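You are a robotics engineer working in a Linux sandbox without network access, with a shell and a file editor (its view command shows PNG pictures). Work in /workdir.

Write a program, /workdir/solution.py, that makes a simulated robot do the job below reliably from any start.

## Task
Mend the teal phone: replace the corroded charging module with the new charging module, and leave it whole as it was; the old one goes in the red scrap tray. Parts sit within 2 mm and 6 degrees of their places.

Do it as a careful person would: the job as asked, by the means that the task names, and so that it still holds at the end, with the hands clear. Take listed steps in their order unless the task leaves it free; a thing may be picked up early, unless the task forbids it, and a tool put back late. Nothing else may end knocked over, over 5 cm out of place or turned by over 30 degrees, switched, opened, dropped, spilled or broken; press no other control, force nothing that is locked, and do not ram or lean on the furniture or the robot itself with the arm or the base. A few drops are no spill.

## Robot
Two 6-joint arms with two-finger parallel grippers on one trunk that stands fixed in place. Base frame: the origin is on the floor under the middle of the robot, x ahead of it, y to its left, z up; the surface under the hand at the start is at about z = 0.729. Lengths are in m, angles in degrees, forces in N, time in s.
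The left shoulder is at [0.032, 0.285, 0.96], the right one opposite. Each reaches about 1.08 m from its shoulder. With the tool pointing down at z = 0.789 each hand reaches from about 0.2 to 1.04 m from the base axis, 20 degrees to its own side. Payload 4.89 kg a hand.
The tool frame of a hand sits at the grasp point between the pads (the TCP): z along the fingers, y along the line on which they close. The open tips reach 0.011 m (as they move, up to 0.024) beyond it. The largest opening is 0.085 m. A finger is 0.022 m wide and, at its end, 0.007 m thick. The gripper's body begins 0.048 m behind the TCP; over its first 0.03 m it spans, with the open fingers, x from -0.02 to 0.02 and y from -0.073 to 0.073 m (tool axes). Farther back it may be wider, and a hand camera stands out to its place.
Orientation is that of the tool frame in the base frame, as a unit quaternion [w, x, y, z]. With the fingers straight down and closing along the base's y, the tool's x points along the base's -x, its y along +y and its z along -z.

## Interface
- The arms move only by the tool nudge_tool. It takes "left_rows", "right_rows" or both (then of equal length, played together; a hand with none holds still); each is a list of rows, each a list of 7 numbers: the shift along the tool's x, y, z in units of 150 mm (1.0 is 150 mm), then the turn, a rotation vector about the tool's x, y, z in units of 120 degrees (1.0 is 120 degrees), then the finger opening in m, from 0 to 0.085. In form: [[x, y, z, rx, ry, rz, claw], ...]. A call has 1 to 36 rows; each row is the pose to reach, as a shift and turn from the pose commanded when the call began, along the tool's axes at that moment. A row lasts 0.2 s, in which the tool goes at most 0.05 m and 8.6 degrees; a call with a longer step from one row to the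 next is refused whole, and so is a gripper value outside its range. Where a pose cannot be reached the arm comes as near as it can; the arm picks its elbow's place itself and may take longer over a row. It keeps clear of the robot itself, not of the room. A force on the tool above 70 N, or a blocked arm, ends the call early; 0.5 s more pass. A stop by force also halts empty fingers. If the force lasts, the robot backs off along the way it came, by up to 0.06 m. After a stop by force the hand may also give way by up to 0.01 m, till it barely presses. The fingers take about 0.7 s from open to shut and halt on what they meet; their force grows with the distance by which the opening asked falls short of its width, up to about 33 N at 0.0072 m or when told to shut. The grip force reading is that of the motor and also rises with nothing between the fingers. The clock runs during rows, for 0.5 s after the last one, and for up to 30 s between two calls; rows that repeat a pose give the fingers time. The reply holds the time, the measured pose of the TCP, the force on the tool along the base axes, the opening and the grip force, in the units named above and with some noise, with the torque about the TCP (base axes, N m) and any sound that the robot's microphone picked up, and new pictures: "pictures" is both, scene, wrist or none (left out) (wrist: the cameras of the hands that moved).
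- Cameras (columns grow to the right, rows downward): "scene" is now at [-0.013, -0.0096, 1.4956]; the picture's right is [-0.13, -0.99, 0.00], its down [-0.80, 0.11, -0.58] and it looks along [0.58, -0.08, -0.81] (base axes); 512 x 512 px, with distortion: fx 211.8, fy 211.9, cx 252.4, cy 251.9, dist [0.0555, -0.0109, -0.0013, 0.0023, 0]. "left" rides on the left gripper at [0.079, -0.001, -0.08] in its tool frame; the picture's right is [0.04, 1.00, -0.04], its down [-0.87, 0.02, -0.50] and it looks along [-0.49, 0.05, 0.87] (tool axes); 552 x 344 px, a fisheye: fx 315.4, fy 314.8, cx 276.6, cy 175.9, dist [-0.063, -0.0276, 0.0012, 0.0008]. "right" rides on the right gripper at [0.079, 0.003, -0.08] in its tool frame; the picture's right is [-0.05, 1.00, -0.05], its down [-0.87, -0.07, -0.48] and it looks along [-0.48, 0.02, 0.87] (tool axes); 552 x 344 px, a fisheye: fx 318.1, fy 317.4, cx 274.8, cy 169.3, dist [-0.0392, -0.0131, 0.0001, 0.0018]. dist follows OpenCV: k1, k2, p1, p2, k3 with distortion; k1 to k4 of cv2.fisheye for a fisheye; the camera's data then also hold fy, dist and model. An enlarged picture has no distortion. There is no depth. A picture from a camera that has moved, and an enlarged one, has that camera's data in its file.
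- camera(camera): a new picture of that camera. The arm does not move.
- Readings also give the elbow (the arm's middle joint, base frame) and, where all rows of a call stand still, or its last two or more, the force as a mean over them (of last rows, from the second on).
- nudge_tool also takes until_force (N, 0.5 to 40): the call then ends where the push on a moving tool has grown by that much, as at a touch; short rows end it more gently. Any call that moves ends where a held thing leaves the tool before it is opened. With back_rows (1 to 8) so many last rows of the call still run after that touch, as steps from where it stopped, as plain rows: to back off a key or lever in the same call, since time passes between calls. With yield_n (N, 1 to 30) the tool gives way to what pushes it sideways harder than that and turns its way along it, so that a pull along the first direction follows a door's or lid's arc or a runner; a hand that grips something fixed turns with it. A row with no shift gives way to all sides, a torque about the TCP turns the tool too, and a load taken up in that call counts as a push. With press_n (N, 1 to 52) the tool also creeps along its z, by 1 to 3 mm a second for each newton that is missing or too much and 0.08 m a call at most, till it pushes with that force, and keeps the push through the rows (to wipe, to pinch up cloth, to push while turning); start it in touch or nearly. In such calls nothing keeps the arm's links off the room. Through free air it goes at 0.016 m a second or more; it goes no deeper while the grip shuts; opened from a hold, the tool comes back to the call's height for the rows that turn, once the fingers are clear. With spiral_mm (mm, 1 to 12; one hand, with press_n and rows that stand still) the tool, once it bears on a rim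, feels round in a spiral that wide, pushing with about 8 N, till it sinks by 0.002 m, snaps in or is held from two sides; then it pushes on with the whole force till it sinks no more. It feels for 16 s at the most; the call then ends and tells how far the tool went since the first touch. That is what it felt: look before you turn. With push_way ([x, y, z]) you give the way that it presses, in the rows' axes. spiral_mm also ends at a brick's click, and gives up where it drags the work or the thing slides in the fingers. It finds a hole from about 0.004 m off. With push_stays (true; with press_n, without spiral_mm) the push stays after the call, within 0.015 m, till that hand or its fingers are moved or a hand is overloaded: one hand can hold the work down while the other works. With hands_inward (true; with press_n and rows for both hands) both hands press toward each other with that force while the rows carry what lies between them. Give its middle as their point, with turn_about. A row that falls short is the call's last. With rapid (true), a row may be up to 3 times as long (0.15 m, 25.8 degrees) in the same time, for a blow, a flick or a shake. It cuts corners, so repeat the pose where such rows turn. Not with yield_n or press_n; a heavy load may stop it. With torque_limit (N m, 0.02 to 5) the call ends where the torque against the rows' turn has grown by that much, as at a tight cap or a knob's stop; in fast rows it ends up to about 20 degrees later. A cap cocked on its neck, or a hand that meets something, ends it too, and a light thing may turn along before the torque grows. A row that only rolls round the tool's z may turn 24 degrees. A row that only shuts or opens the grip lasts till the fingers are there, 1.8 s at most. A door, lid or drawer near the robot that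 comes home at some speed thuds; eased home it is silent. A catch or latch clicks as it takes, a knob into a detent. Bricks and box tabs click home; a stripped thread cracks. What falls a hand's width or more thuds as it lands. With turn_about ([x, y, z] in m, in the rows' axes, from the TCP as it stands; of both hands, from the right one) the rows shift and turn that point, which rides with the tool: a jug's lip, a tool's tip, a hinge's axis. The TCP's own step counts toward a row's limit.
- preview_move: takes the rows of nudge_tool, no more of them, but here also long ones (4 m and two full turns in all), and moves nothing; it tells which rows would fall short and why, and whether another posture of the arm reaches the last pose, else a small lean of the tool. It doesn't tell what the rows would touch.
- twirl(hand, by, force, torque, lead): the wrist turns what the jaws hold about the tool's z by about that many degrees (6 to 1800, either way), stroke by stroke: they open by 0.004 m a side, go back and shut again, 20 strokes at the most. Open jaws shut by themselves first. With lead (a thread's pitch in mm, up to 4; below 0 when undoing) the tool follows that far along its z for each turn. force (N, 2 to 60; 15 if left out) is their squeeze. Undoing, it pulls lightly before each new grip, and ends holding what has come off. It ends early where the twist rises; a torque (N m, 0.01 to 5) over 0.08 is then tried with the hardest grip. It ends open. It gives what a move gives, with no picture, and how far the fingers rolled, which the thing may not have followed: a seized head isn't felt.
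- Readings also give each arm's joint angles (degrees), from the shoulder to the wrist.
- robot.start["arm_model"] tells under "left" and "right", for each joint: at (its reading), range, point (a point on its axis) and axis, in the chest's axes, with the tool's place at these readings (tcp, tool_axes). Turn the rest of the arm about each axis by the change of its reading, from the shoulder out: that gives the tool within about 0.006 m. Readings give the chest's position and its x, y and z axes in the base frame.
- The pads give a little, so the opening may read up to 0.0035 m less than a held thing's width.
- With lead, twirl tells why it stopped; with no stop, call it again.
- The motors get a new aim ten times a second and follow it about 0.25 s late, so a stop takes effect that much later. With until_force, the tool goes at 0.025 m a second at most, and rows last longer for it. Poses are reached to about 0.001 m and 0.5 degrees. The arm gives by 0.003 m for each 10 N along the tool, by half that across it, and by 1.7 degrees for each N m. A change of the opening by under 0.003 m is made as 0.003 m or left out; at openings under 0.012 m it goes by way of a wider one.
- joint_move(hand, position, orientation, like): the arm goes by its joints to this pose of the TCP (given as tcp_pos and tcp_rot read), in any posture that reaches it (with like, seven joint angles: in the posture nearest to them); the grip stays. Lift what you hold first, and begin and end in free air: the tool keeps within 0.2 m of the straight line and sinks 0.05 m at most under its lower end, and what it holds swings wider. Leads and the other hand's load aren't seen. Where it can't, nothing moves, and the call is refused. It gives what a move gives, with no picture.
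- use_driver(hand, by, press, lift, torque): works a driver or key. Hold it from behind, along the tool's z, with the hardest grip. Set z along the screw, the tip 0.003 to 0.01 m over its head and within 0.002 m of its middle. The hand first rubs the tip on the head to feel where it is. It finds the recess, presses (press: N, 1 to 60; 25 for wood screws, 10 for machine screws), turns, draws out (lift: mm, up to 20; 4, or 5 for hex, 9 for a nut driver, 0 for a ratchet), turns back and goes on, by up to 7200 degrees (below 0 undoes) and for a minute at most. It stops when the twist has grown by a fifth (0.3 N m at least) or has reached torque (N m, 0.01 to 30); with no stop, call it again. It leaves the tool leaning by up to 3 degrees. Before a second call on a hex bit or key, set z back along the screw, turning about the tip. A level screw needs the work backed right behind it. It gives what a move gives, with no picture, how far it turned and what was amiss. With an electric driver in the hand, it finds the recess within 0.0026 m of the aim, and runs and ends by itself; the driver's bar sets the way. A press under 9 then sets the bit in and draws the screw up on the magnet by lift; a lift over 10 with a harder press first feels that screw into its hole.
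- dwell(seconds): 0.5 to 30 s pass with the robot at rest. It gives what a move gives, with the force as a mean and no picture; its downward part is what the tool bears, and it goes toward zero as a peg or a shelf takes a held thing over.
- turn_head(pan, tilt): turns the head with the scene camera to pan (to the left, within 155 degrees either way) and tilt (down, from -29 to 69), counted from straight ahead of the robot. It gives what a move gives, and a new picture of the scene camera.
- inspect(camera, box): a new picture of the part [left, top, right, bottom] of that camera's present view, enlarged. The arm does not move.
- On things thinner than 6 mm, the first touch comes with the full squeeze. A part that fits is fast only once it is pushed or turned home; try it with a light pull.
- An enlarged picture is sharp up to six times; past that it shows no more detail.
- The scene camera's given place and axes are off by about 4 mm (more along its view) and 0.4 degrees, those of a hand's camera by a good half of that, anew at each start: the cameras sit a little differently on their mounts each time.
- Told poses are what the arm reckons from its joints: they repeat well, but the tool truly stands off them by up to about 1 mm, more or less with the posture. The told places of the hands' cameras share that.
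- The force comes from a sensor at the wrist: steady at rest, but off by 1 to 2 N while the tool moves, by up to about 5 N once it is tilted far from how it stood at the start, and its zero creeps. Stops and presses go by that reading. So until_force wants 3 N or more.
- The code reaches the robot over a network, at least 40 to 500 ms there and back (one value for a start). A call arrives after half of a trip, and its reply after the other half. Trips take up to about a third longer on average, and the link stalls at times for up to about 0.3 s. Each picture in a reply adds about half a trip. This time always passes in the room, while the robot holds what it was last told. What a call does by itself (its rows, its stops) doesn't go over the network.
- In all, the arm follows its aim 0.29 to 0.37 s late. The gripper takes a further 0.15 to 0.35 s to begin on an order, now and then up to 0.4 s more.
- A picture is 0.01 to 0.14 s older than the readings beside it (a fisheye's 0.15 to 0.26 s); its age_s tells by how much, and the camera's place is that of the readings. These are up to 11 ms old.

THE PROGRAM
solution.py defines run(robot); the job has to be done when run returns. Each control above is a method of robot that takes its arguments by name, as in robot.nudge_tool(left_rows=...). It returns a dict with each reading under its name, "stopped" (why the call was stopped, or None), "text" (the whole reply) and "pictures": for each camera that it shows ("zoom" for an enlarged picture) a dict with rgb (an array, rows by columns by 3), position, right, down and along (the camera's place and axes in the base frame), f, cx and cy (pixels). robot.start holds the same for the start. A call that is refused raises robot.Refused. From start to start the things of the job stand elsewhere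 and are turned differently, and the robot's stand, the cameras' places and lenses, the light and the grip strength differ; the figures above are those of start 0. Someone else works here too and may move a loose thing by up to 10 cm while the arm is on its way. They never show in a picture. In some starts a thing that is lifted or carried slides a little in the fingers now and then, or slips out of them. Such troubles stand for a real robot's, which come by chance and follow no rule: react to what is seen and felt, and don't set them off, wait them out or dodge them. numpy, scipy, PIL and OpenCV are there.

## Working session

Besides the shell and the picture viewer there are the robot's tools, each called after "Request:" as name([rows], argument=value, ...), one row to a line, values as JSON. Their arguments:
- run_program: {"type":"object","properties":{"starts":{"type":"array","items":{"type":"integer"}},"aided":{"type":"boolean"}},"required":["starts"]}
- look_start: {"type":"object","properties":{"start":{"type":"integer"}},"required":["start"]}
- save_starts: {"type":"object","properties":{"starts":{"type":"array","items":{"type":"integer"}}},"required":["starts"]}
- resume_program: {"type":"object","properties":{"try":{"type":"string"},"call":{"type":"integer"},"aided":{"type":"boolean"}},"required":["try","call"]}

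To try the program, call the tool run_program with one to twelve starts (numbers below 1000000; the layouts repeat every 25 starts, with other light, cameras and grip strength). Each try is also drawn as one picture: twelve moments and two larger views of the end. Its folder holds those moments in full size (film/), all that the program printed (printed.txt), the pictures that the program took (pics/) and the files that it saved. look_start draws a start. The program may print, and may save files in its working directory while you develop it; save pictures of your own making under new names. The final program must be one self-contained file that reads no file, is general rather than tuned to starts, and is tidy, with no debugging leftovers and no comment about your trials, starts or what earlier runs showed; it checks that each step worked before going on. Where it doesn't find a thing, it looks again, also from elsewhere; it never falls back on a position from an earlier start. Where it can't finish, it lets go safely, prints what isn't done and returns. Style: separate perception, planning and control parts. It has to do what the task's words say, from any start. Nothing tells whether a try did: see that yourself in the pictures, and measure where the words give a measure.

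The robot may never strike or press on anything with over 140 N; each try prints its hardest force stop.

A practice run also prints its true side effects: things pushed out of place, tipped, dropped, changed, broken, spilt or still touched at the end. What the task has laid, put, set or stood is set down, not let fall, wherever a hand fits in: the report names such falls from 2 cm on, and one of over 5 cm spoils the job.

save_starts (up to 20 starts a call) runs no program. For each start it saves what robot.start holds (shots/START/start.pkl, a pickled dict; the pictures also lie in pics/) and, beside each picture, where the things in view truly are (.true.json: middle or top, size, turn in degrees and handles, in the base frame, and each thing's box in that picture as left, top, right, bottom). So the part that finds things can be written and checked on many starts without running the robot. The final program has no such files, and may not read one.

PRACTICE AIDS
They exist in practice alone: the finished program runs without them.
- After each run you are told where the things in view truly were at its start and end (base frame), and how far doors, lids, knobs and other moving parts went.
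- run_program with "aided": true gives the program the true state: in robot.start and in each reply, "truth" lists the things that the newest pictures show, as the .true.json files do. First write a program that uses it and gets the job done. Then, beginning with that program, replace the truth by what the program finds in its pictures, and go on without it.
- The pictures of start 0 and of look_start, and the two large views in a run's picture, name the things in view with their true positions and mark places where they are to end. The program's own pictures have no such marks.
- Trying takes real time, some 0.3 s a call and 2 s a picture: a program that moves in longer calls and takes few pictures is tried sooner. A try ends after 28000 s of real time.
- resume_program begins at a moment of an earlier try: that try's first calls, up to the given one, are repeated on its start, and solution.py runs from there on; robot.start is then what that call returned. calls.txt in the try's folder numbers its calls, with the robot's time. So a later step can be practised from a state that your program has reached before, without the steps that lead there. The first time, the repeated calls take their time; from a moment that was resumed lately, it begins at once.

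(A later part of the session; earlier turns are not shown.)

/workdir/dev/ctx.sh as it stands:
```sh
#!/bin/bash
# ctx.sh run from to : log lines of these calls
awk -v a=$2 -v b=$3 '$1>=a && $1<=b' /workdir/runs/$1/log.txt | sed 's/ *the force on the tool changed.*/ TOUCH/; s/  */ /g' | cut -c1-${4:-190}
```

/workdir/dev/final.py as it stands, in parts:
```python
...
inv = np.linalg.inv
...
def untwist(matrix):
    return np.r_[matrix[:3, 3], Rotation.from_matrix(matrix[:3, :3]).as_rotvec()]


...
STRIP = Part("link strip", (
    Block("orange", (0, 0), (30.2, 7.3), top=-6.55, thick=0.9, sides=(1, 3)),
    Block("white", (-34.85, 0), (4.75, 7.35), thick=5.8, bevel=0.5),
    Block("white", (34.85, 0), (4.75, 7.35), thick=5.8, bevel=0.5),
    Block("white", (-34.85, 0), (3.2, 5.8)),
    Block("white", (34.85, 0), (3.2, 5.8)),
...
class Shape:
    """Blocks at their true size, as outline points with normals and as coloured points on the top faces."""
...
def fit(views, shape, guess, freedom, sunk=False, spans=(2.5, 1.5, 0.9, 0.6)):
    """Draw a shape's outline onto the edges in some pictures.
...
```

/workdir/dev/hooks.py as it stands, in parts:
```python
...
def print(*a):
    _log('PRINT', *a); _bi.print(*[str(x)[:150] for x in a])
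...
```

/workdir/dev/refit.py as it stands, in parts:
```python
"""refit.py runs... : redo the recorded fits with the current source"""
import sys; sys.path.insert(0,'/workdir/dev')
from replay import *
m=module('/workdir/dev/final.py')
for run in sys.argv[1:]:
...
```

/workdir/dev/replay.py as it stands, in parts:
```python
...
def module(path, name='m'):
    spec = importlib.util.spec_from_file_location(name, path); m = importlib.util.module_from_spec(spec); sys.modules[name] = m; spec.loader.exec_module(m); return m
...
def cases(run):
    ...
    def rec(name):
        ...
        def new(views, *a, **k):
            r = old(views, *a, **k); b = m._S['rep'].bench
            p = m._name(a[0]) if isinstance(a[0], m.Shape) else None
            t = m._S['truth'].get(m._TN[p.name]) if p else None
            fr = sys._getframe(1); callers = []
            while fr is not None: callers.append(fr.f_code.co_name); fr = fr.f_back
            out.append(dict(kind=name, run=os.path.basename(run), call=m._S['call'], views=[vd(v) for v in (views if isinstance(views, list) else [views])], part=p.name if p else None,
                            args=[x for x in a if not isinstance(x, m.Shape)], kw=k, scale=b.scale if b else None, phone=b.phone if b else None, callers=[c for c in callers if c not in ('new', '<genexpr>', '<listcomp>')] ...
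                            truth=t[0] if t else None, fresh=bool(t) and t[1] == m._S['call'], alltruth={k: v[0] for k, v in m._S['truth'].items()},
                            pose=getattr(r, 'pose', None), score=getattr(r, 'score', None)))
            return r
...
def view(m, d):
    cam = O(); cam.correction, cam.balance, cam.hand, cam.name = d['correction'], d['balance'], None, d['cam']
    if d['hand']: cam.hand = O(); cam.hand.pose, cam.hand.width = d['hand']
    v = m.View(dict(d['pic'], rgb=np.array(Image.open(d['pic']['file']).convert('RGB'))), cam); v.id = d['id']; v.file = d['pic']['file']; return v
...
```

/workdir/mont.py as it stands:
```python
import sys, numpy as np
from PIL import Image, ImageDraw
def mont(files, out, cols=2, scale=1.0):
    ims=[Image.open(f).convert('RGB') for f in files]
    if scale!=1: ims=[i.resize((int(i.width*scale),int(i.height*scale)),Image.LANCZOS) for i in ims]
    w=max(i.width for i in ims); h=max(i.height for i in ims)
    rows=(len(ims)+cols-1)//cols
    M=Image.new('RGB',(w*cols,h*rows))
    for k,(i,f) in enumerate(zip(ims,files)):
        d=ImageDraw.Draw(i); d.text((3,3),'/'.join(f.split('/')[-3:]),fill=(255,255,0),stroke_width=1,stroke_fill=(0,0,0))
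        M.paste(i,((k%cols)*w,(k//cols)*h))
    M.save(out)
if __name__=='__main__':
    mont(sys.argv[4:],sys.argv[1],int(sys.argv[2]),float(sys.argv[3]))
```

```bash
cd /workdir && grep -v -E "  (fit|search) " runs/021_start0/log.txt | sed 's/ *the force on the tool changed.*/ TOUCH/; s/  */ /g' | cut -c1-170 | head -125; python3 mont.py /tmp/o.png 5 0.55 $(ls runs/021_start0/pics/*zoom.png | tail -n 15) 
```

```text
 1 178.4 mv tip (-197.7 49.5 26.1 | 0.0 -0.1 0.2) err [-0.54 -0.46 0.32] w 62.3/62.1 g 0 f [ 0.2 -0.6 0.3] 
 2 178.4 -turn_over battery
 2 178.4 -grasp battery
 3 181.3 mv tip (-198.3 49.0 -16.9 | 0.0 -0.1 0.1) err [-0.48 -0.38 0.3 ] w 53.2/53.1 g 0 f [ 0. -0.4 0.2] 
 4 183.4 mv F tip (-198.4 48.8 -25.5 | 0.0 -0.1 0.0) err [-0.28 -0.18 -0.1 ] w 53.2/53.1 g 0 f [ 0.3 -0.4 0.5] 
 5 185.1 mv tip (-198.4 48.8 -26.7 | 0.0 -0.1 0.1) err [-0.28 -0.18 -0.1 ] w 46.0/45.1 g 2 f [ 0. -0.3 0.4] 
 6 186.8 mv tip (-198.4 48.8 -26.6 | 0.0 -0.1 0.1) err [-0.28 -0.18 -0.2 ] w 46.0/41.1 g 17 f [-0.3 -0.3 0.6] 
 7 188.1 mv tip (-198.4 48.8 -18.7 | 0.0 -0.1 0.1) err [-0.28 -0.18 -0.1 ] w 46.0/41.1 g 18 f [ 0. -0.5 -0.6] 
 8 191.4 mv tip (-67.8 -82.8 211.7 | 57.4 0.0 -0.1) err [-0.6 -0.6 -0.4] w 46.0/41.1 g 17 f [ 0.3 -0.7 -0.6] 
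 9 194.1 mv tip (-57.7 -66.0 225.4 | 57.5 -69.7 0.1) err [ 0.3 -0.5 0. ] w 46.0/41.1 g 18 f [ 0.2 -0.6 3.3] 
 10 199.6 mvL tip (-10.9 6.2 177.5 | -32.5 0.2 0.2) err [-0.2 0.2 0.44] w 73.2/72.6 g 0 f [ 0.3 -0.1 0. ] 
 11 203.9 mvL tip (-49.2 -52.7 219.2 | -32.8 -0.2 -110.5) err [-0.02 -0.36 0.1 ] w 73.2/72.6 g 0 f [-2.1 8. 1.8] 
 12 206.8 mvL F tip (-58.8 -68.8 226.2 | -32.8 -0.3 -110.5) err [-0.43 0.16 0.09] w 73.2/72.6 g 0 f [-2.5 8.3 1.9] 
 13 208.5 mvL tip (-60.8 -72.0 227.6 | -32.8 -0.3 -110.5) err [-0.53 0.16 0.19] w 58.3/57.6 g 0 f [-2.3 8.3 1.6] 
 14 210.2 mvL tip (-60.8 -71.9 227.5 | -32.8 -0.2 -110.5) err [-0.53 0.06 0.29] w 58.3/53.6 g 17 f [-2.6 8.3 1.5] 
 15 211.9 mv tip (-59.0 -68.2 226.3 | 57.2 -69.7 0.2) err [ 0.2 -0.5 0.1] w 60.0/60.1 g 0 f [ 0. -0.7 3.9] 
 16 215.4 mv tip (-108.9 -146.8 241.6 | 57.8 0.3 -0.0) err [ 0.31 -0.42 -0.14] w 60.4/60.1 g 0 f [ 0.2 -0.4 0.3] 
 17 218.5 mv tip (73.9 -331.6 284.3 | 17.6 0.2 0.2) err [-0.4 -0.5 -0.2] w 60.4/60.1 g 0 f [0. 0.2 0. ] 
 18 223.1 mvL tip (-11.0 6.2 173.4 | -32.6 -0.3 -0.0) err [ 0. -0. 0.34] w 58.3/53.6 g 17 f [-0.1 -0.8 -0.4] 
 19 227.6 mvL tip (-308.8 343.8 302.8 | 17.5 0.0 -0.0) err [ 0. -0.1 0.8] w 58.3/53.6 g 17 f [-0.2 -1. -1.2] 
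 19 227.6 -carry
 20 233.7 mvL tip (-332.8 -64.4 14.4 | 90.1 0.4 -0.3) err [-0.26 0.87 -0. ] w 58.3/53.6 g 17 f [ 0.5 -0.5 -0.1] 
 20 233.7 -lower
 21 234.6 mvL tip (-332.9 -64.3 14.5 | 90.1 0.4 -0.3) err [-0.26 0.77 -0.1 ] w 58.3/53.6 g 17 f [ 0.3 -0.3 -0.2] 
 22 237.9 mvL F tip (-333.3 -63.7 -25.1 | 90.1 0.4 -0.3) err [-0.06 0.07 -0.5 ] w 58.3/53.6 g 17 f [ 0.4 -0.4 -0.4] 
 23 239.5 mvL F tip (-332.8 -63.7 -28.1 | 90.1 0.4 -0.3) err [-0.46 0.17 0. ] w 58.3/53.6 g 17 f [ 0.2 -1. 0.5] : TOUCH
 24 240.9 mvL F tip (-332.9 -63.7 -28.3 | 90.1 0.3 0.0) err [-0.46 0.27 0. ] w 58.3/53.6 g 17 f [ 0.3 -1. 0.5] : TOUCH
 24 240.9 rest 1.3
 25 242.6 mvL tip (-333.1 -63.7 -26.7 | 90.1 0.3 0.0) err [-0.36 0.17 0. ] w 64.8/64.6 g 0 f [ 0.1 -0.8 -0.1] 
 26 244.3 mvL tip (-333.5 -63.9 27.2 | 90.1 0.3 -0.0) err [ 0.14 0.27 -0.18] w 64.8/64.6 g 0 f [ 0.6 -0.8 -0.7] 
 26 244.3 -let_go
 27 246.2 mvL tip (-333.5 -63.9 31.0 | 90.1 0.3 0.0) err [ 0.14 0.27 -0.18] w 76.8/76.8 g 0 f [ 0.4 -0.6 -0.8] 
 28 251.1 mvL tip (-307.7 344.1 308.4 | 17.5 0.1 -0.0) err [-1.2 -0.1 0.6] w 76.8/76.8 g 0 f [ 0.1 -0.6 -0.6] 
 29 252.6 mv tip (73.9 -331.5 284.2 | 17.6 0.2 0.2) err [-0.4 -0.6 -0.1] w 60.4/60.1 g 0 f [ 0.1 -0.7 -0.1] 
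 30 257.7 mv tip (-333.0 -64.6 26.8 | 0.3 -0.1 0.2) err [ 0.43 0.49 -0.18] w 63.3/62.1 g 0 f [ 0.2 -0.9 -0.2] 
 31 257.7 -seek overturned battery
 32 260.5 mv tip (-333.3 -63.5 70.5 | 0.3 0.0 0.2) err [ 0.3 -0.61 -0.56] w 85.1/85.0 g 0 f [ 0. -0.3 -0.9] 
 34 263.8 mv tip (-333.0 -64.5 27.2 | -0.3 0.3 -0.4) err [ 0.15 0.11 -0.78] w 62.3/62.1 g 0 f [ 0.2 -0.4 0.2] 
 35 263.8 UNDER overturned battery True True
 36 268.1 mv tip (-189.7 -238.3 21.4 | -0.3 -0.1 -0.1) err [ 0.05 -0.03 -0.08] w 31.2/30.7 g 0 f [-0.4 -0.4 -0.6] 
 37 268.1 -turn_over link strip
 37 268.1 -grasp link strip
 38 270.5 mv tip (-190.4 -238.3 -17.7 | -0.3 -0.1 -0.1) err [ 0.26 -0.17 -0.4 ] w 22.0/21.7 g 0 f [ 0.2 -0.6 0.1] 
 39 272.4 mv F tip (-190.3 -238.4 -25.5 | -0.3 -0.1 -0.1) err [0.16 0.03 0.2 ] w 22.0/21.7 g 0 f [ 0.7 -0.7 0.2] 
 40 274.1 mv tip (-190.4 -238.4 -25.8 | -0.3 -0.1 -0.1) err [0.26 0.03 0.2 ] w 14.8/13.7 g 0 f [ 0.3 -0.5 0.4] 
 41 275.8 mv tip (-190.4 -238.4 -25.8 | -0.3 -0.1 -0.1) err [0.26 0.03 0.2 ] w 14.4/9.7 g 18 f [ 0.4 -0.5 0. ] 
 42 277.1 mv tip (-190.3 -238.6 -17.9 | -0.3 -0.1 -0.1) err [0.26 0.23 0.3 ] w 14.4/9.7 g 19 f [ 0.5 -0.3 -1. ] 
 43 280.6 mv tip (-68.0 -83.3 208.7 | 57.5 -0.0 0.1) err [-0.2 -0.1 -0.1] w 14.4/9.7 g 18 f [ 0.5 -0.4 -0.8] 
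 44 283.4 mv tip (-55.8 -64.2 224.6 | 57.3 -70.0 0.2) err [-0.1 0. 0. ] w 14.4/9.7 g 19 f [ 0. -0.7 3.4] 
 45 289.6 mvL tip (-19.6 -1.4 113.5 | 53.0 2.1 -4.7) err [ 1.15 -5.15 -4.43] w 28.9/28.7 g 0 f [-13. 29.7 8.9] 
 46 293.9 mvL tip (-59.9 -70.4 161.5 | -122.8 70.0 179.4) err [-0.1 0.04 -0.18] w 28.9/28.7 g 0 f [-2. 8.5 1.8] 
 47 296.9 mvL F tip (-69.5 -86.5 168.3 | -122.8 70.0 179.4) err [-0.49 0.36 -0.1 ] w 28.9/28.7 g 0 f [-2.5 7.8 2.3] 
 48 298.8 mvL tip (-69.9 -86.9 168.5 | -122.8 70.0 179.5) err [-0.49 0.26 -0.1 ] w 14.8/13.7 g 2 f [-2.7 8. 1.7] 
 49 300.5 mvL tip (-69.9 -86.8 168.5 | -122.8 70.0 179.5) err [-0.49 0.16 -0.1 ] w 14.8/9.7 g 19 f [-2.5 8. 2.1] 
 50 302.2 mv tip (-56.0 -64.4 224.5 | 57.9 -69.9 -0.0) err [-0.4 -0.2 0.3] w 28.9/28.7 g 0 f [-0.1 -1.3 3.6] 
 51 305.7 mv tip (-107.9 -147.4 236.5 | 57.8 -0.0 0.1) err [-0.39 0.58 0.16] w 28.9/28.7 g 0 f [ 0.3 -0.5 -0.2] 
 52 308.8 mv tip (74.8 -332.3 279.2 | 17.9 0.2 0.0) err [-1. 0.4 0.1] w 28.9/28.7 g 0 f [-0.3 0.2 -0.6] 
 53 313.3 mvL tip (-17.6 -4.3 108.9 | 57.8 0.0 0.0) err [-0.35 0.35 -0.63] w 14.8/9.7 g 19 f [ 0.3 -0.7 -0.4] 
 54 318.0 mvL tip (-308.8 343.4 298.5 | 17.6 -0.2 0.1) err [0.2 0.3 0.1] w 14.8/9.7 g 19 f [ 0.5 -0.8 -0.5] 
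 54 318.0 -carry
 55 323.3 mvL tip (-216.8 20.7 15.2 | -90.1 -0.6 -0.4) err [ 0.4 0.16 -0.99] w 14.8/9.7 g 19 f [ 0.6 0.5 -0.3] 
 55 323.3 -lower
 56 324.2 mvL tip (-216.6 20.5 14.5 | -90.0 -0.1 -0.1) err [0.4 0.56 0.1 ] w 14.8/9.7 g 18 f [0.2 0.5 0.5] 
 57 327.5 mvL F tip (-216.7 20.7 -25.8 | -90.0 -0.2 -0.1) err [0.4 0.36 0.01] w 14.8/9.7 g 19 f [0. 0.3 0.3] 
 58 329.1 mvL F tip (-216.8 20.5 -28.3 | -90.0 -0.2 -0.1) err [0.6 0.46 0. ] w 14.8/9.7 g 19 f [ 0.5 -0.2 0.2] : TOUCH
 59 330.4 mvL F tip (-216.9 20.6 -28.3 | -90.0 -0.2 -0.1) err [0.6 0.36 0. ] w 14.8/9.7 g 19 f [ 0.4 -0.5 0.3] : TOUCH
 59 330.4 rest 1.5
 60 332.1 mvL tip (-216.9 20.6 -28.0 | -90.0 -0.2 -0.1) err [0.6 0.36 0. ] w 21.3/20.7 g 0 f [ 0.3 -0.1 0. ] 
 61 333.8 mvL tip (-216.6 20.8 20.6 | -90.0 -0.2 -0.1) err [0.3 0.26 0.12] w 21.3/20.7 g 0 f [-0.3 -0.3 -0.4] 
 61 333.8 -let_go
 62 335.5 mvL tip (-216.5 20.7 21.3 | -90.0 -0.2 -0.1) err [0.2 0.36 0.12] w 33.3/33.3 g 0 f [-0.2 -0.1 -0.6] 
 63 339.8 mvL tip (-309.3 343.4 299.7 | 17.9 -0.1 0.1) err [ 0.6 0.2 -0.1] w 33.3/33.3 g 0 f [-0.2 -0.7 -0.7] 
 64 341.3 mv tip (74.7 -332.1 279.2 | 17.9 0.2 0.0) err [-1. 0.2 0.1] w 28.9/28.7 g 0 f [ 0. -0.4 -0.5] 
 65 346.4 mv tip (-216.9 81.8 20.5 | 90.1 0.0 0.0) err [0.81 0.59 0.82] w 31.9/30.7 g 0 f [ 0.6 -0.6 -0.2] 
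 66 346.4 -seek overturned link strip
 67 351.7 mv tip (-185.5 51.4 72.3 | 0.2 -0.2 0.3) err [0.29 0.08 0.38] w 84.7/85.0 g 0 f [ 0.3 -0.1 -0.8] 
 69 357.3 mv tip (-216.1 82.0 21.5 | 89.5 0.0 0.0) err [-0.23 0.47 -0.28] w 30.4/30.7 g 0 f [ 0.2 -0.8 -0.1] 
 70 357.3 UNDER overturned link strip True True
 71 362.6 mv tip (-192.9 -97.3 32.0 | -0.1 -0.2 0.1) err [ 0.06 0.16 -0.18] w 79.6/79.0 g 0 f [ 0.3 -0.2 -1. ] 
 72 362.6 -turn_over back cover
 72 362.6 -grasp back cover
 73 365.0 mv tip (-192.8 -97.3 -10.6 | -0.1 0.3 -0.1) err [-0.2 0.07 -0.15] w 70.9/70.0 g 0 f [ 0.4 -0.2 -0.3] 
 74 367.7 mv F tip (-192.8 -97.2 -22.4 | -0.1 0.3 -0.1) err [-0.2 -0.03 -0.35] w 70.9/70.0 g 0 f [-0.1 -0.9 0.1] 
 75 369.4 mv tip (-192.8 -97.2 -24.8 | -0.1 -0.1 0.1) err [-0.1 -0.03 -0.35] w 62.9/62.0 g 0 f [ 0. -0.5 0.2] 
 76 371.1 mv tip (-192.8 -97.2 -24.6 | -0.1 -0.1 0.1) err [-0.1 -0.03 -0.55] w 62.9/58.0 g 17 f [-0.1 -0.5 0.1] 
 77 372.4 mv tip (-192.6 -97.2 -17.1 | -0.1 -0.2 0.1) err [-0.2 0.07 -0.05] w 62.9/58.0 g 18 f [ 0.1 -0.7 -1.1] 
 78 375.7 mv tip (-68.4 -82.5 214.8 | 57.5 0.1 0.0) err [-0.1 -1.1 -0.1] w 62.9/58.0 g 18 f [-0.1 -0.5 -1.2] 
 79 378.4 mv tip (-59.6 -69.0 226.8 | 58.9 -69.9 -1.0) err [ 0.5 -0.2 -0.1] w 62.9/58.0 g 18 f [-0.1 -0.8 3.4] 
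 80 384.3 mvL tip (-24.9 -7.5 158.9 | 52.3 2.4 -6.0) err [ 3.67 -3.87 -9.51] w 77.5/77.0 g 0 f [-18.6 34.1 20.5] 
 81 388.6 mvL tip (-58.6 -68.0 189.0 | -121.4 69.8 -179.0) err [ 0.74 0.61 -0.52] w 77.5/77.0 g 0 f [-2.4 8.4 1.7] 
 82 391.5 mvL F tip (-68.9 -83.7 195.7 | -121.5 69.9 -179.1) err [ 0.96 0.34 -0.42] w 77.5/77.0 g 0 f [-1.8 8.6 1.4] 
 83 393.2 mvL tip (-71.3 -87.3 197.3 | -121.5 69.9 -179.1) err [ 0.96 0.24 -0.42] w 62.3/62.0 g 0 f [-1.9 8.6 1.4] 
 84 394.9 mvL tip (-72.2 -87.3 197.7 | -121.2 69.8 -178.6) err [ 1.16 -0.46 -0.42] w 58.7/58.0 g 1 f [-3.3 10.9 1.3] 
 85 396.6 mvL tip (-70.1 -85.8 196.4 | -121.2 69.8 -178.6) err [ 1.16 0.74 -0.32] w 70.9/70.7 g 0 f [-2.6 8.6 2. ] 
 86 401.1 mvL tip (-19.6 -8.0 151.0 | 57.5 1.0 -0.6) err [-1.73 -0.67 -3.81] w 70.9/70.7 g 0 f [4.9 4.4 5.3] 
 87 405.8 mvL tip (-309.2 342.8 307.1 | 17.7 -0.1 -0.2) err [0.7 0.6 0. ] w 70.9/70.7 g 0 f [ 0.5 -0.2 -0.2] 
 88 409.4 mv tip (-108.3 -147.1 242.8 | 57.8 0.1 0.0) err [-0.09 0.08 -0.44] w 64.0/58.0 g 20 f [-0.1 -0.4 -0.6] 
 89 412.5 mv tip (73.7 -331.6 286.0 | 17.7 0.2 -0.1) err [-0.2 -0.6 -1. ] w 64.0/58.0 g 20 f [-0.6 0. -0.6] 
 89 412.5 PRINT setback the other hand did not get hold of the overturned back cover
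 89 412.5 -let_go
 90 413.6 mv tip (73.6 -331.6 286.0 | 17.9 0.2 -0.1) err [ 0.1 -0.1 0. ] w 64.0/58.0 g 20 f [-0.5 0. -0.7] 
 90 413.6 -carry
 91 419.1 mv tip (-250.5 -183.3 18.7 | 0.2 -0.1 0.0) err [-0.64 0.89 0.83] w 64.0/58.0 g 21 f [ 0.1 -0.9 -0.5] 
 91 419.1 -lower
 92 420.0 mv tip (-250.8 -182.5 18.5 | 0.2 -0.1 0.0) err [-0.64 -0.01 0.7 ] w 64.0/58.0 g 20 f [ 0.2 -0.8 -0.9] 
 93 423.3 mv F tip (-250.9 -182.4 -20.6 | -0.3 -0.2 0.1) err [-0.44 -0.11 -0.06] w 63.3/58.0 g 17 f [-0.5 -0.3 0.4] 
 94 425.0 mv F tip (-251.0 -183.0 -23.8 | -0.3 -0.1 0.0) err [-0.24 0.39 0. ] w 63.3/58.0 g 18 f [ 0.1 -0.8 0.5] ): TOUCH
 95 426.3 mv F tip (-250.9 -182.8 -23.9 | -0.3 -0.1 0.0) err [-0.34 0.29 0. ] w 63.3/58.0 g 18 f [ 0.1 -0.9 0.1] ): TOUCH
 95 426.3 rest 0.8
 96 427.9 mv tip (-251.0 -182.8 -22.1 | -0.3 -0.1 0.0) err [-0.34 0.29 -0.1 ] w 69.2/69.0 g 0 f [ 0. -0.9 0. ] 
 97 429.6 mv tip (-251.5 -182.1 28.3 | -0.3 -0.1 0.1) err [-0.04 -0.51 0.02] w 69.2/69.0 g 0 f [ 0.2 -0.6 -1.2] 
 98 431.9 mv tip (-122.8 -229.3 28.2 | -0.3 -0.1 0.0) err [0. 0.21 0.12] w 69.2/69.3 g 0 f [-0.7 -1.1 -0.7] 
 99 431.9 -turn_over speaker box
 99 431.9 -grasp speaker box
100 434.4 mv tip (-123.6 -228.6 -14.3 | 0.3 -0.1 0.0) err [ 0.16 -0.21 -0.62] w 60.4/60.3 g 0 f [-0.2 -1.1 0. ] 
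101 436.7 mv F tip (-123.6 -228.6 -23.7 | 0.3 -0.1 0.0) err [ 0.16 -0.21 -0.42] w 60.4/60.3 g 0 f [-0.3 -0.6 0.1] 
102 438.4 mv tip (-123.6 -228.6 -25.3 | -0.3 -0.1 0.0) err [ 0.16 -0.21 -0.42] w 53.2/52.3 g 2 f [-0.1 -0.5 0.3] 
103 440.1 mv tip (-123.6 -228.6 -25.2 | -0.3 -0.1 0.0) err [ 0.16 -0.21 -0.52] w 53.2/48.3 g 18 f [ 0. -0.4 0.4] 
104 441.4 mv tip (-123.5 -228.6 -17.4 | -0.3 -0.1 0.0) err [ 0.06 -0.21 -0.32] w 53.2/48.3 g 18 f [ 0.1 -0.6 -1.1] 
105 444.7 mv tip (-67.3 -83.7 213.0 | 57.5 0.0 0.0) err [-0.8 0.4 -0.5] w 53.2/48.3 g 18 f [-0.6 -0.4 -0.9] 
106 447.4 mv tip (-58.0 -67.3 225.7 | 57.8 -70.0 -0.2) err [ 0.1 -0.1 0.2] w 53.2/48.3 g 18 f [-0.1 -0.7 3.4] 
107 453.1 mvL tip (-8.8 9.2 170.2 | -32.7 -0.2 0.1) err [-0.04 0.58 -0.69] w 36.9/36.4 g 0 f [-0.1 0.2 -0.5] 
108 457.4 mvL tip (-50.6 -56.1 221.1 | -32.2 -0.3 -110.2) err [-0.08 0.06 -0.12] w 36.9/36.4 g 0 f [-2.7 8.9 1.8] 
109 460.3 mvL F tip (-60.0 -71.8 228.1 | -32.2 -0.3 -110.1) err [-0.76 0.09 -0.23] w 36.9/36.4 g 0 f [-2.2 9. 1.8] 
110 462.0 mvL tip (-60.6 -72.6 228.3 | -32.2 -0.3 -110.1) err [-0.76 0.09 -0.03] w 22.8/21.4 g 2 f [-2.7 8.5 0.9] 
```

View /tmp/o.png

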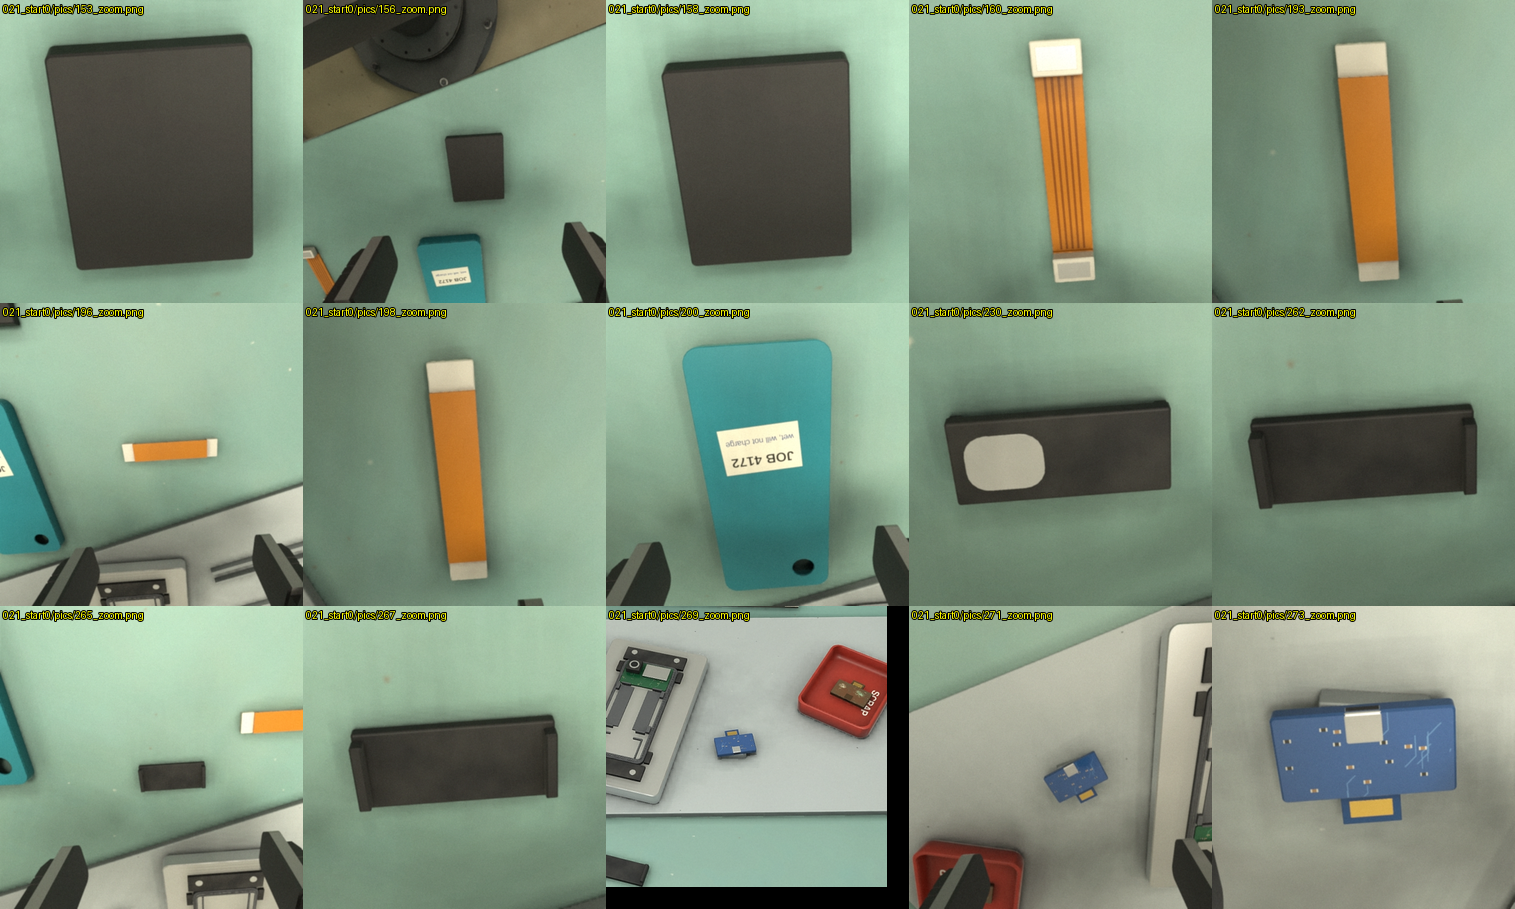

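```bash
cd /workdir && dev/ctx.sh 021_start0 141 153 | grep -v -E " (fit|search) "; grep " fit over" runs/021_start0/log.txt | cut -c1-210
```

```text
141 535.9 mv tip (-11.1 -115.6 -11.2 | 24.5 -0.1 0.1) err [ 0.45 -0.3 -0.33] w 42.0/40.9 g 2 f [ 0.3 -0.6 0. ] 
142 537.4 mv tip (-11.0 -115.6 -11.1 | 24.5 -0.1 0.1) err [ 0.35 -0.3 -0.43] w 42.0/36.9 g 17 f [ 0.1 -0.7 0.2] 
143 538.7 mv tip (-11.4 -115.6 -3.9 | 24.5 -0.1 0.1) err [ 0.65 -0.4 0.37] w 42.0/36.9 g 17 f [ 0.1 -0.8 -0.8] 
144 541.6 mv tip (-67.8 -83.5 210.7 | 57.6 -0.0 0.1) err [-0.4 0.1 0. ] w 42.0/36.9 g 16 f [ 0. -0.2 -0.6] 
145 544.3 mv tip (-57.0 -66.1 225.8 | 57.7 -70.0 0.1) err [ 0. 0.2 -0.5] w 42.0/36.9 g 17 f [-0.1 -1. 3.3] 
146 548.8 mvL tip (-7.1 11.8 168.7 | -32.4 -0.0 -0.1) err [0.3 0.32 0.42] w 36.9/37.0 g 0 f [-0.4 -0.2 -1. ] 
147 553.1 mvL tip (-48.6 -53.7 220.8 | -32.4 -0.2 -110.2) err [ 0.05 0.2 -0.23] w 36.9/37.0 g 0 f [-1.7 8.4 1.5] 
148 555.8 mvL F tip (-56.2 -65.5 225.7 | -32.6 -0.2 -110.2) err [-0.03 0.07 0.07] w 36.9/37.0 g 0 f [-1.7 8.8 1.2] ): TOUCH
149 557.1 mvL F tip (-57.2 -66.5 226.4 | -32.6 -0.2 -110.2) err [ 0.12 -0.21 -0.12] w 36.9/37.0 g 0 f [-2.3 8.7 1.5] : TOUCH
150 558.4 mvL F tip (-58.0 -67.2 226.9 | -32.6 -0.2 -110.2) err [ 0.26 -0.43 -0.21] w 36.9/37.0 g 0 f [-2.4 9. 1.2] : TOUCH
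151 559.7 mvL F tip (-58.4 -68.2 227.5 | -32.5 -0.2 -110.1) err [-0.64 -0.97 -0.05] w 36.9/37.0 g 0 f [-0.1 10.1 0.2] 
152 561.4 mvL tip (-58.8 -68.6 228.1 | -32.5 -0.2 -110.4) err [-0.94 -1.37 -0.15] w 22.0/22.0 g 1 f [ 1.5 11. 0.9] 
153 562.9 mvL tip (-59.0 -68.8 227.4 | -32.5 -0.2 -110.4) err [-0.74 -1.37 0.65] w 18.1/18.0 g 0 f [ 0.6 10.7 0.2] 
 31 257.7   fit overturned battery [2] score 0.99 seat (-332.3 -64.0 -31.0 | -0.2 0.0 -0.1) chg (-0.4 0.0 -1.3 | -0.4 -0.1 -0.1) vs truth(old) [ 0.35  0.84 -1.54] yaw -179.8 tilt 180
 33 260.5   fit overturned battery [3] score 0.99 seat (-331.9 -64.2 -31.7 | -0.1 0.1 -0.1) chg (0.5 0.2 -0.6 | 2.3 0.1 -0.1) vs truth(old) [ 0.61  0.5  -2.17] yaw -179.7 tilt 180
 33 260.5   fit overturned battery [3] score 0.64 seat (-336.6 -64.2 -28.5 | 1.6 -10.8 4.4) chg (0.8 -0.1 -8.9 | -1.0 -10.8 4.4) vs truth(old) [-3.05  2.04  1.03] yaw -177.6 tilt 180
 33 260.5   fit overturned battery [3] score 0.21 seat (-344.2 -61.9 -2.8 | -176.7 -3.7 -5.7) chg (2.2 -1.6 4.0 | 0.7 -3.7 -5.7) vs truth(old) [-10.49   6.9   26.73] yaw 3.5 tilt 180
 33 260.5   fit overturned battery [3] score 0.42 seat (-342.3 -61.1 -11.2 | 1.0 -7.4 -0.7) chg (4.7 -0.0 -14.5 | 3.4 -7.4 -0.7) vs truth(old) [-7.82  6.45 18.29] yaw -178.6 tilt 180
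 35 263.8   fit overturned battery [3, 4] score 0.99 seat (-332.2 -64.1 -31.2 | -0.1 -0.1 -0.0) chg (-0.3 0.1 0.5 | 0.0 -0.2 0.0) vs truth(old) [ 0.41  0.67 -1.7 ] yaw -179.7 tilt 180
 66 346.4   fit overturned link strip [6] score 0.93 seat (-215.5 50.2 -28.9 | 89.8 -0.1 -0.0) chg (-1.3 0.1 -0.3 | -0.2 -0.1 -0.0) vs truth(old) [ 0.2  -0.67 -0.51] yaw -179.8 tilt 180
 68 351.7   fit overturned link strip [7] score 0.86 seat (-215.9 51.1 -29.7 | 89.7 0.5 0.6) chg (-0.4 0.9 0.3 | 2.1 0.5 0.6) vs truth(old) [ 0.04  0.29 -1.31] yaw -179.9 tilt 180
 68 351.7   fit overturned link strip [7] score 0.84 seat (-216.7 52.1 -26.4 | 89.4 1.8 5.2) chg (-2.0 -2.2 -7.8 | 1.8 1.8 5.2) vs truth(old) [-0.72  1.49  1.96] yaw 179.7 tilt 180
 68 351.7   fit overturned link strip [7] score 0.81 seat (-217.1 50.0 -24.7 | -90.0 0.8 -7.1) chg (-3.7 5.0 -19.0 | 2.4 0.8 -7.1) vs truth(old) [-1.81 -0.15  3.66] yaw 0.4 tilt 180
 68 351.7   fit overturned link strip [7] score 0.45 seat (-223.9 47.9 -4.2 | 87.6 7.2 -10.0) chg (2.3 -0.6 -8.6 | -0.1 7.2 -10.0) vs truth(old) [-8.   -1.02 24.21] yaw 178.6 tilt 180
 70 357.3   fit overturned link strip [7, 8] score 0.84 seat (-215.6 51.1 -30.6 | 89.9 -0.5 -1.0) chg (0.0 -0.3 -1.0 | 0.2 -1.0 -1.5) vs truth(old) [ 0.43  0.27 -2.27] yaw -179.7 tilt 180
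128 510.1   fit overturned speaker box [11] score 0.99 seat (-124.0 -42.1 -28.9 | -0.1 0.1 0.1) chg (-0.1 0.5 -0.4 | 0.2 -0.0 0.2) vs truth [-0.08  0.4   1.04] yaw -179.7 tilt 180
130 512.9   fit overturned speaker box [12] score 0.99 seat (-123.1 -42.3 -31.3 | -0.4 -0.7 -0.4) chg (0.2 0.3 -1.5 | 2.0 -0.7 -0.4) vs truth(old) [ 0.7  -0.12 -1.29] yaw -180.0 tilt 180
130 512.9   fit overturned speaker box [12] score 0.99 seat (-123.2 -42.3 -30.9 | 179.7 0.3 0.4) chg (-5.1 -0.1 -12.6 | 2.0 0.3 0.4) vs truth(old) [ 0.57 -0.08 -0.92] yaw 0.0 tilt 180
130 512.9   fit overturned speaker box [12] score 0.74 seat (-130.3 -38.6 -8.8 | -0.9 17.1 -1.1) chg (3.5 0.5 -3.3 | 1.4 17.1 -1.1) vs truth(old) [-6.41  5.96 21.4 ] yaw 179.6 tilt 180
130 512.9   fit overturned speaker box [12] score 0.52 seat (-137.3 -46.2 2.1 | 2.7 8.8 4.4) chg (1.2 1.0 -2.5 | 0.1 8.8 4.4) vs truth(old) [-14.62   1.09  32.13] yaw -177.3 tilt 180
132 516.2   fit overturned speaker box [12, 13] score 0.99 seat (-123.5 -42.2 -30.6 | -0.2 -1.0 0.0) chg (-0.3 0.1 0.7 | 0.2 -0.3 0.5) vs truth [ 0.46  0.09 -0.62] yaw -179.8 tilt 180
```

```bash
cd /workdir && cat dev/refit.py; cat > /tmp/t.py <<'E'
import sys; sys.path.insert(0,'/workdir/dev')
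from replay import *
m=module('/workdir/dev/final.py')
cs=[c for r in glob.glob('runs/018_*') for c in cases(r) if c['kind']=='fit' and c['part']=='link strip' and c['score']>0.8 and c['fresh']]
for th,bev in ((5.8,0.5),(6.55,0.5),(7.45,0.5)):
    bl=tuple(m.replace(b,thick=th,bevel=bev) if b.thick>5 else b for b in m.STRIP.blocks); R={}
    for c in cs:
        sh=m.Shape(bl,c['scale']); r=m.fit([view(m,d) for d in c['views']],sh,*c['args'],**c['kw'])
        R.setdefault((c['callers'][0],bool(c['kw'].get('sunk'))),[]).append([r.score,*(m.untwist(m.inv(c['pose'])@r.pose)*[1e3,1e3,1e3,57,57,57])])
    for k,v in R.items(): print(th,k,len(v),np.mean(v,0),np.std(v,0))
E
python3 /tmp/t.py
```

```text
"""refit.py runs... : redo the recorded fits with the current source"""
import sys; sys.path.insert(0,'/workdir/dev')
from replay import *
m=module('/workdir/dev/final.py')
for run in sys.argv[1:]:
  for c in cases(run):
    if c['kind']!='fit' or not c['part']: continue
    vs=[view(m,d) for d in c['views']]; p=part(m,c['part']); sh=m.Shape(p.blocks,c['scale'])
    r=m.fit(vs,sh,*c['args'],**c['kw']); g=m.inv(c['args'][0])
    print(c['run'][:3],[v.id for v in vs],'%-9s'%c['part'][:9],'%-10s'%c['callers'][0],'old %.2f'%c['score'],ps(g@c['pose']),'new %.2f'%r.score,ps(g@r.pose))
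5.8 ('confirm', True) 15 [ 0.94 -0.    0.    0.   -0.   -0.    0.  ] [0.03 0.   0.   0.   0.   0.   0.  ]
5.8 ('in_fingers', False) 22 [ 0.91 -0.08  0.    0.05 -0.01 -0.06 -0.  ] [0.06 0.28 0.02 0.06 0.1  0.57 0.05]
5.8 ('confirm', False) 10 [ 0.95 -0.    0.   -0.   -0.    0.    0.  ] [0.04 0.   0.   0.   0.   0.   0.  ]
5.8 ('seek', False) 1 [ 0.91  0.   -0.    0.   -0.   -0.   -0.  ] [0. 0. 0. 0. 0. 0. 0.]
6.55 ('confirm', True) 15 [ 0.94 -0.    0.    0.   -0.   -0.    0.  ] [0.03 0.   0.   0.   0.   0.   0.  ]
6.55 ('in_fingers', False) 22 [ 0.89  0.01  0.   -0.06 -0.03 -0.27  0.01] [0.07 0.37 0.02 0.14 0.09 0.65 0.05]
6.55 ('confirm', False) 10 [ 0.94  0.03 -0.   -0.11  0.   -0.29  0.  ] [0.04 0.01 0.   0.04 0.02 0.04 0.01]
6.55 ('seek', False) 1 [ 0.9  -0.07  0.01  0.09 -0.22  0.4   0.06] [0. 0. 0. 0. 0. 0. 0.]
7.45 ('confirm', True) 15 [ 0.94 -0.    0.    0.   -0.   -0.    0.  ] [0.03 0.   0.   0.   0.   0.   0.  ]
7.45 ('in_fingers', False) 22 [ 0.9   0.01  0.   -0.11 -0.   -0.17 -0.  ] [0.07 0.31 0.02 0.18 0.09 0.58 0.05]
7.45 ('confirm', False) 10 [ 0.94  0.02 -0.   -0.07 -0.   -0.17  0.  ] [0.04 0.03 0.   0.09 0.02 0.09 0.01]
7.45 ('seek', False) 1 [ 0.93 -0.07  0.01  0.06 -0.09  0.17  0.02] [0. 0. 0. 0. 0. 0. 0.]
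```

```bash
cd /workdir && cat > /tmp/t.py <<'E'
import sys; sys.path.insert(0,'/workdir/dev')
from replay import *
m=module('/workdir/dev/final.py')
c=cases('runs/018_start0')[-1]; print(c['scale'])
for k,t in c['alltruth'].items(): print(k,np.array(t.get('size',0))*1000/c['scale'])
cs=[c for r in glob.glob('runs/018_*') for c in cases(r) if c['kind']=='fit' and c['part']=='link strip' and c['score']>0.8 and c['fresh']]
for top,th,w in ((-5.8,1.65,7.3),(-5.8,1.65,7.2),(-5.8,1.0,7.2)):
    bl=tuple(m.replace(b,thick=th-top) if b.thick>5 else m.replace(b,top=top,thick=th,half=(30.2,w)) if b.thick else b for b in m.STRIP.blocks); R={}
    for c in cs:
        sh=m.Shape(bl,c['scale']); r=m.fit([view(m,d) for d in c['views']],sh,*c['args'],**c['kw'])
        R.setdefault((c['callers'][0],bool(c['kw'].get('sunk'))),[]).append([r.score,*(m.untwist(m.inv(c['pose'])@r.pose)*[1e3,1e3,1e3,57,57,57])])
    for k,v in R.items(): print(top,th,w,k,len(v),np.mean(v,0),np.std(v,0))
E
python3 /tmp/t.py; grep -h -A14 "take_out link" runs/018_*/log.txt | grep -c rest;  awk '/== /{s=$0} /rest/ && s~/take_out link/{print $4}' runs/018_*/log.txt | xargs; python3 mont.py /tmp/o.png 2 1.2 runs/021_start0/pics/160_zoom.png runs/021_start0/pics/193_zoom.png
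```

```text
1.0021299020501855
phone body [ 62.87 137.71  13.97]
charging module [41.91 31.93  3.99]
teal back cover [ 62.87 137.71  11.97]
scrap [96.79 78.83]
red scrap tray [102.78  84.82  19.96]
phone holder [114.76 200.57  19.96]
port repair parts board [656.6  280.4   14.97]
port repair leaflet [419.11 192.59 264.44]
speaker box [52.89 22.95  8.98]
flat battery [45.9  58.87  6.99]
corroded charging module [41.91 31.93  3.99]
link strip [14.97 78.83  7.98]
-5.8 1.65 7.3 ('confirm', True) 15 [ 0.94  0.05 -0.   -0.24  0.09 -0.25  0.  ] [0.03 0.01 0.   0.04 0.15 0.05 0.01]
-5.8 1.65 7.3 ('in_fingers', False) 22 [ 0.9   0.06  0.   -0.4   0.05 -0.54  0.01] [0.06 0.3  0.03 0.1  0.18 0.61 0.05]
-5.8 1.65 7.3 ('confirm', False) 10 [ 0.94  0.05 -0.   -0.26  0.08 -0.37  0.  ] [0.04 0.02 0.01 0.08 0.17 0.07 0.01]
-5.8 1.65 7.3 ('seek', False) 1 [ 0.92 -0.13  0.1  -0.2  -1.28  0.38  0.05] [0. 0. 0. 0. 0. 0. 0.]
-5.8 1.65 7.2 ('confirm', True) 15 [ 0.93 -0.08  0.01  0.37  0.03  0.37 -0.01] [0.04 0.02 0.02 0.08 0.14 0.08 0.02]
-5.8 1.65 7.2 ('in_fingers', False) 22 [ 0.89 -0.08  0.02  0.21  0.04  0.15 -0.02] [0.07 0.32 0.04 0.32 0.13 0.55 0.05]
-5.8 1.65 7.2 ('confirm', False) 10 [ 0.94 -0.05 -0.    0.26  0.02  0.16 -0.01] [0.04 0.04 0.01 0.13 0.17 0.12 0.01]
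-5.8 1.65 7.2 ('seek', False) 1 [ 0.92 -0.08  0.03 -0.07 -0.78  0.15  0.03] [0. 0. 0. 0. 0. 0. 0.]
-5.8 1.0 7.2 ('confirm', True) 15 [ 0.93 -0.08  0.01  0.37  0.03  0.37 -0.01] [0.04 0.02 0.02 0.08 0.14 0.08 0.02]
-5.8 1.0 7.2 ('in_fingers', False) 22 [ 0.9  -0.06  0.02  0.25  0.05  0.12 -0.01] [0.06 0.39 0.04 0.3  0.15 0.64 0.05]
-5.8 1.0 7.2 ('confirm', False) 10 [ 0.94 -0.06  0.    0.3   0.02  0.2  -0.  ] [0.04 0.05 0.01 0.14 0.14 0.11 0.01]
-5.8 1.0 7.2 ('seek', False) 1 [ 0.94 -0.07  0.01 -0.19 -0.77  0.03  0.01] [0. 0. 0. 0. 0. 0. 0.]
0
-0.2 0.5 -0.3 -0.5 -0.0 0.7 -1.0 0.3
```

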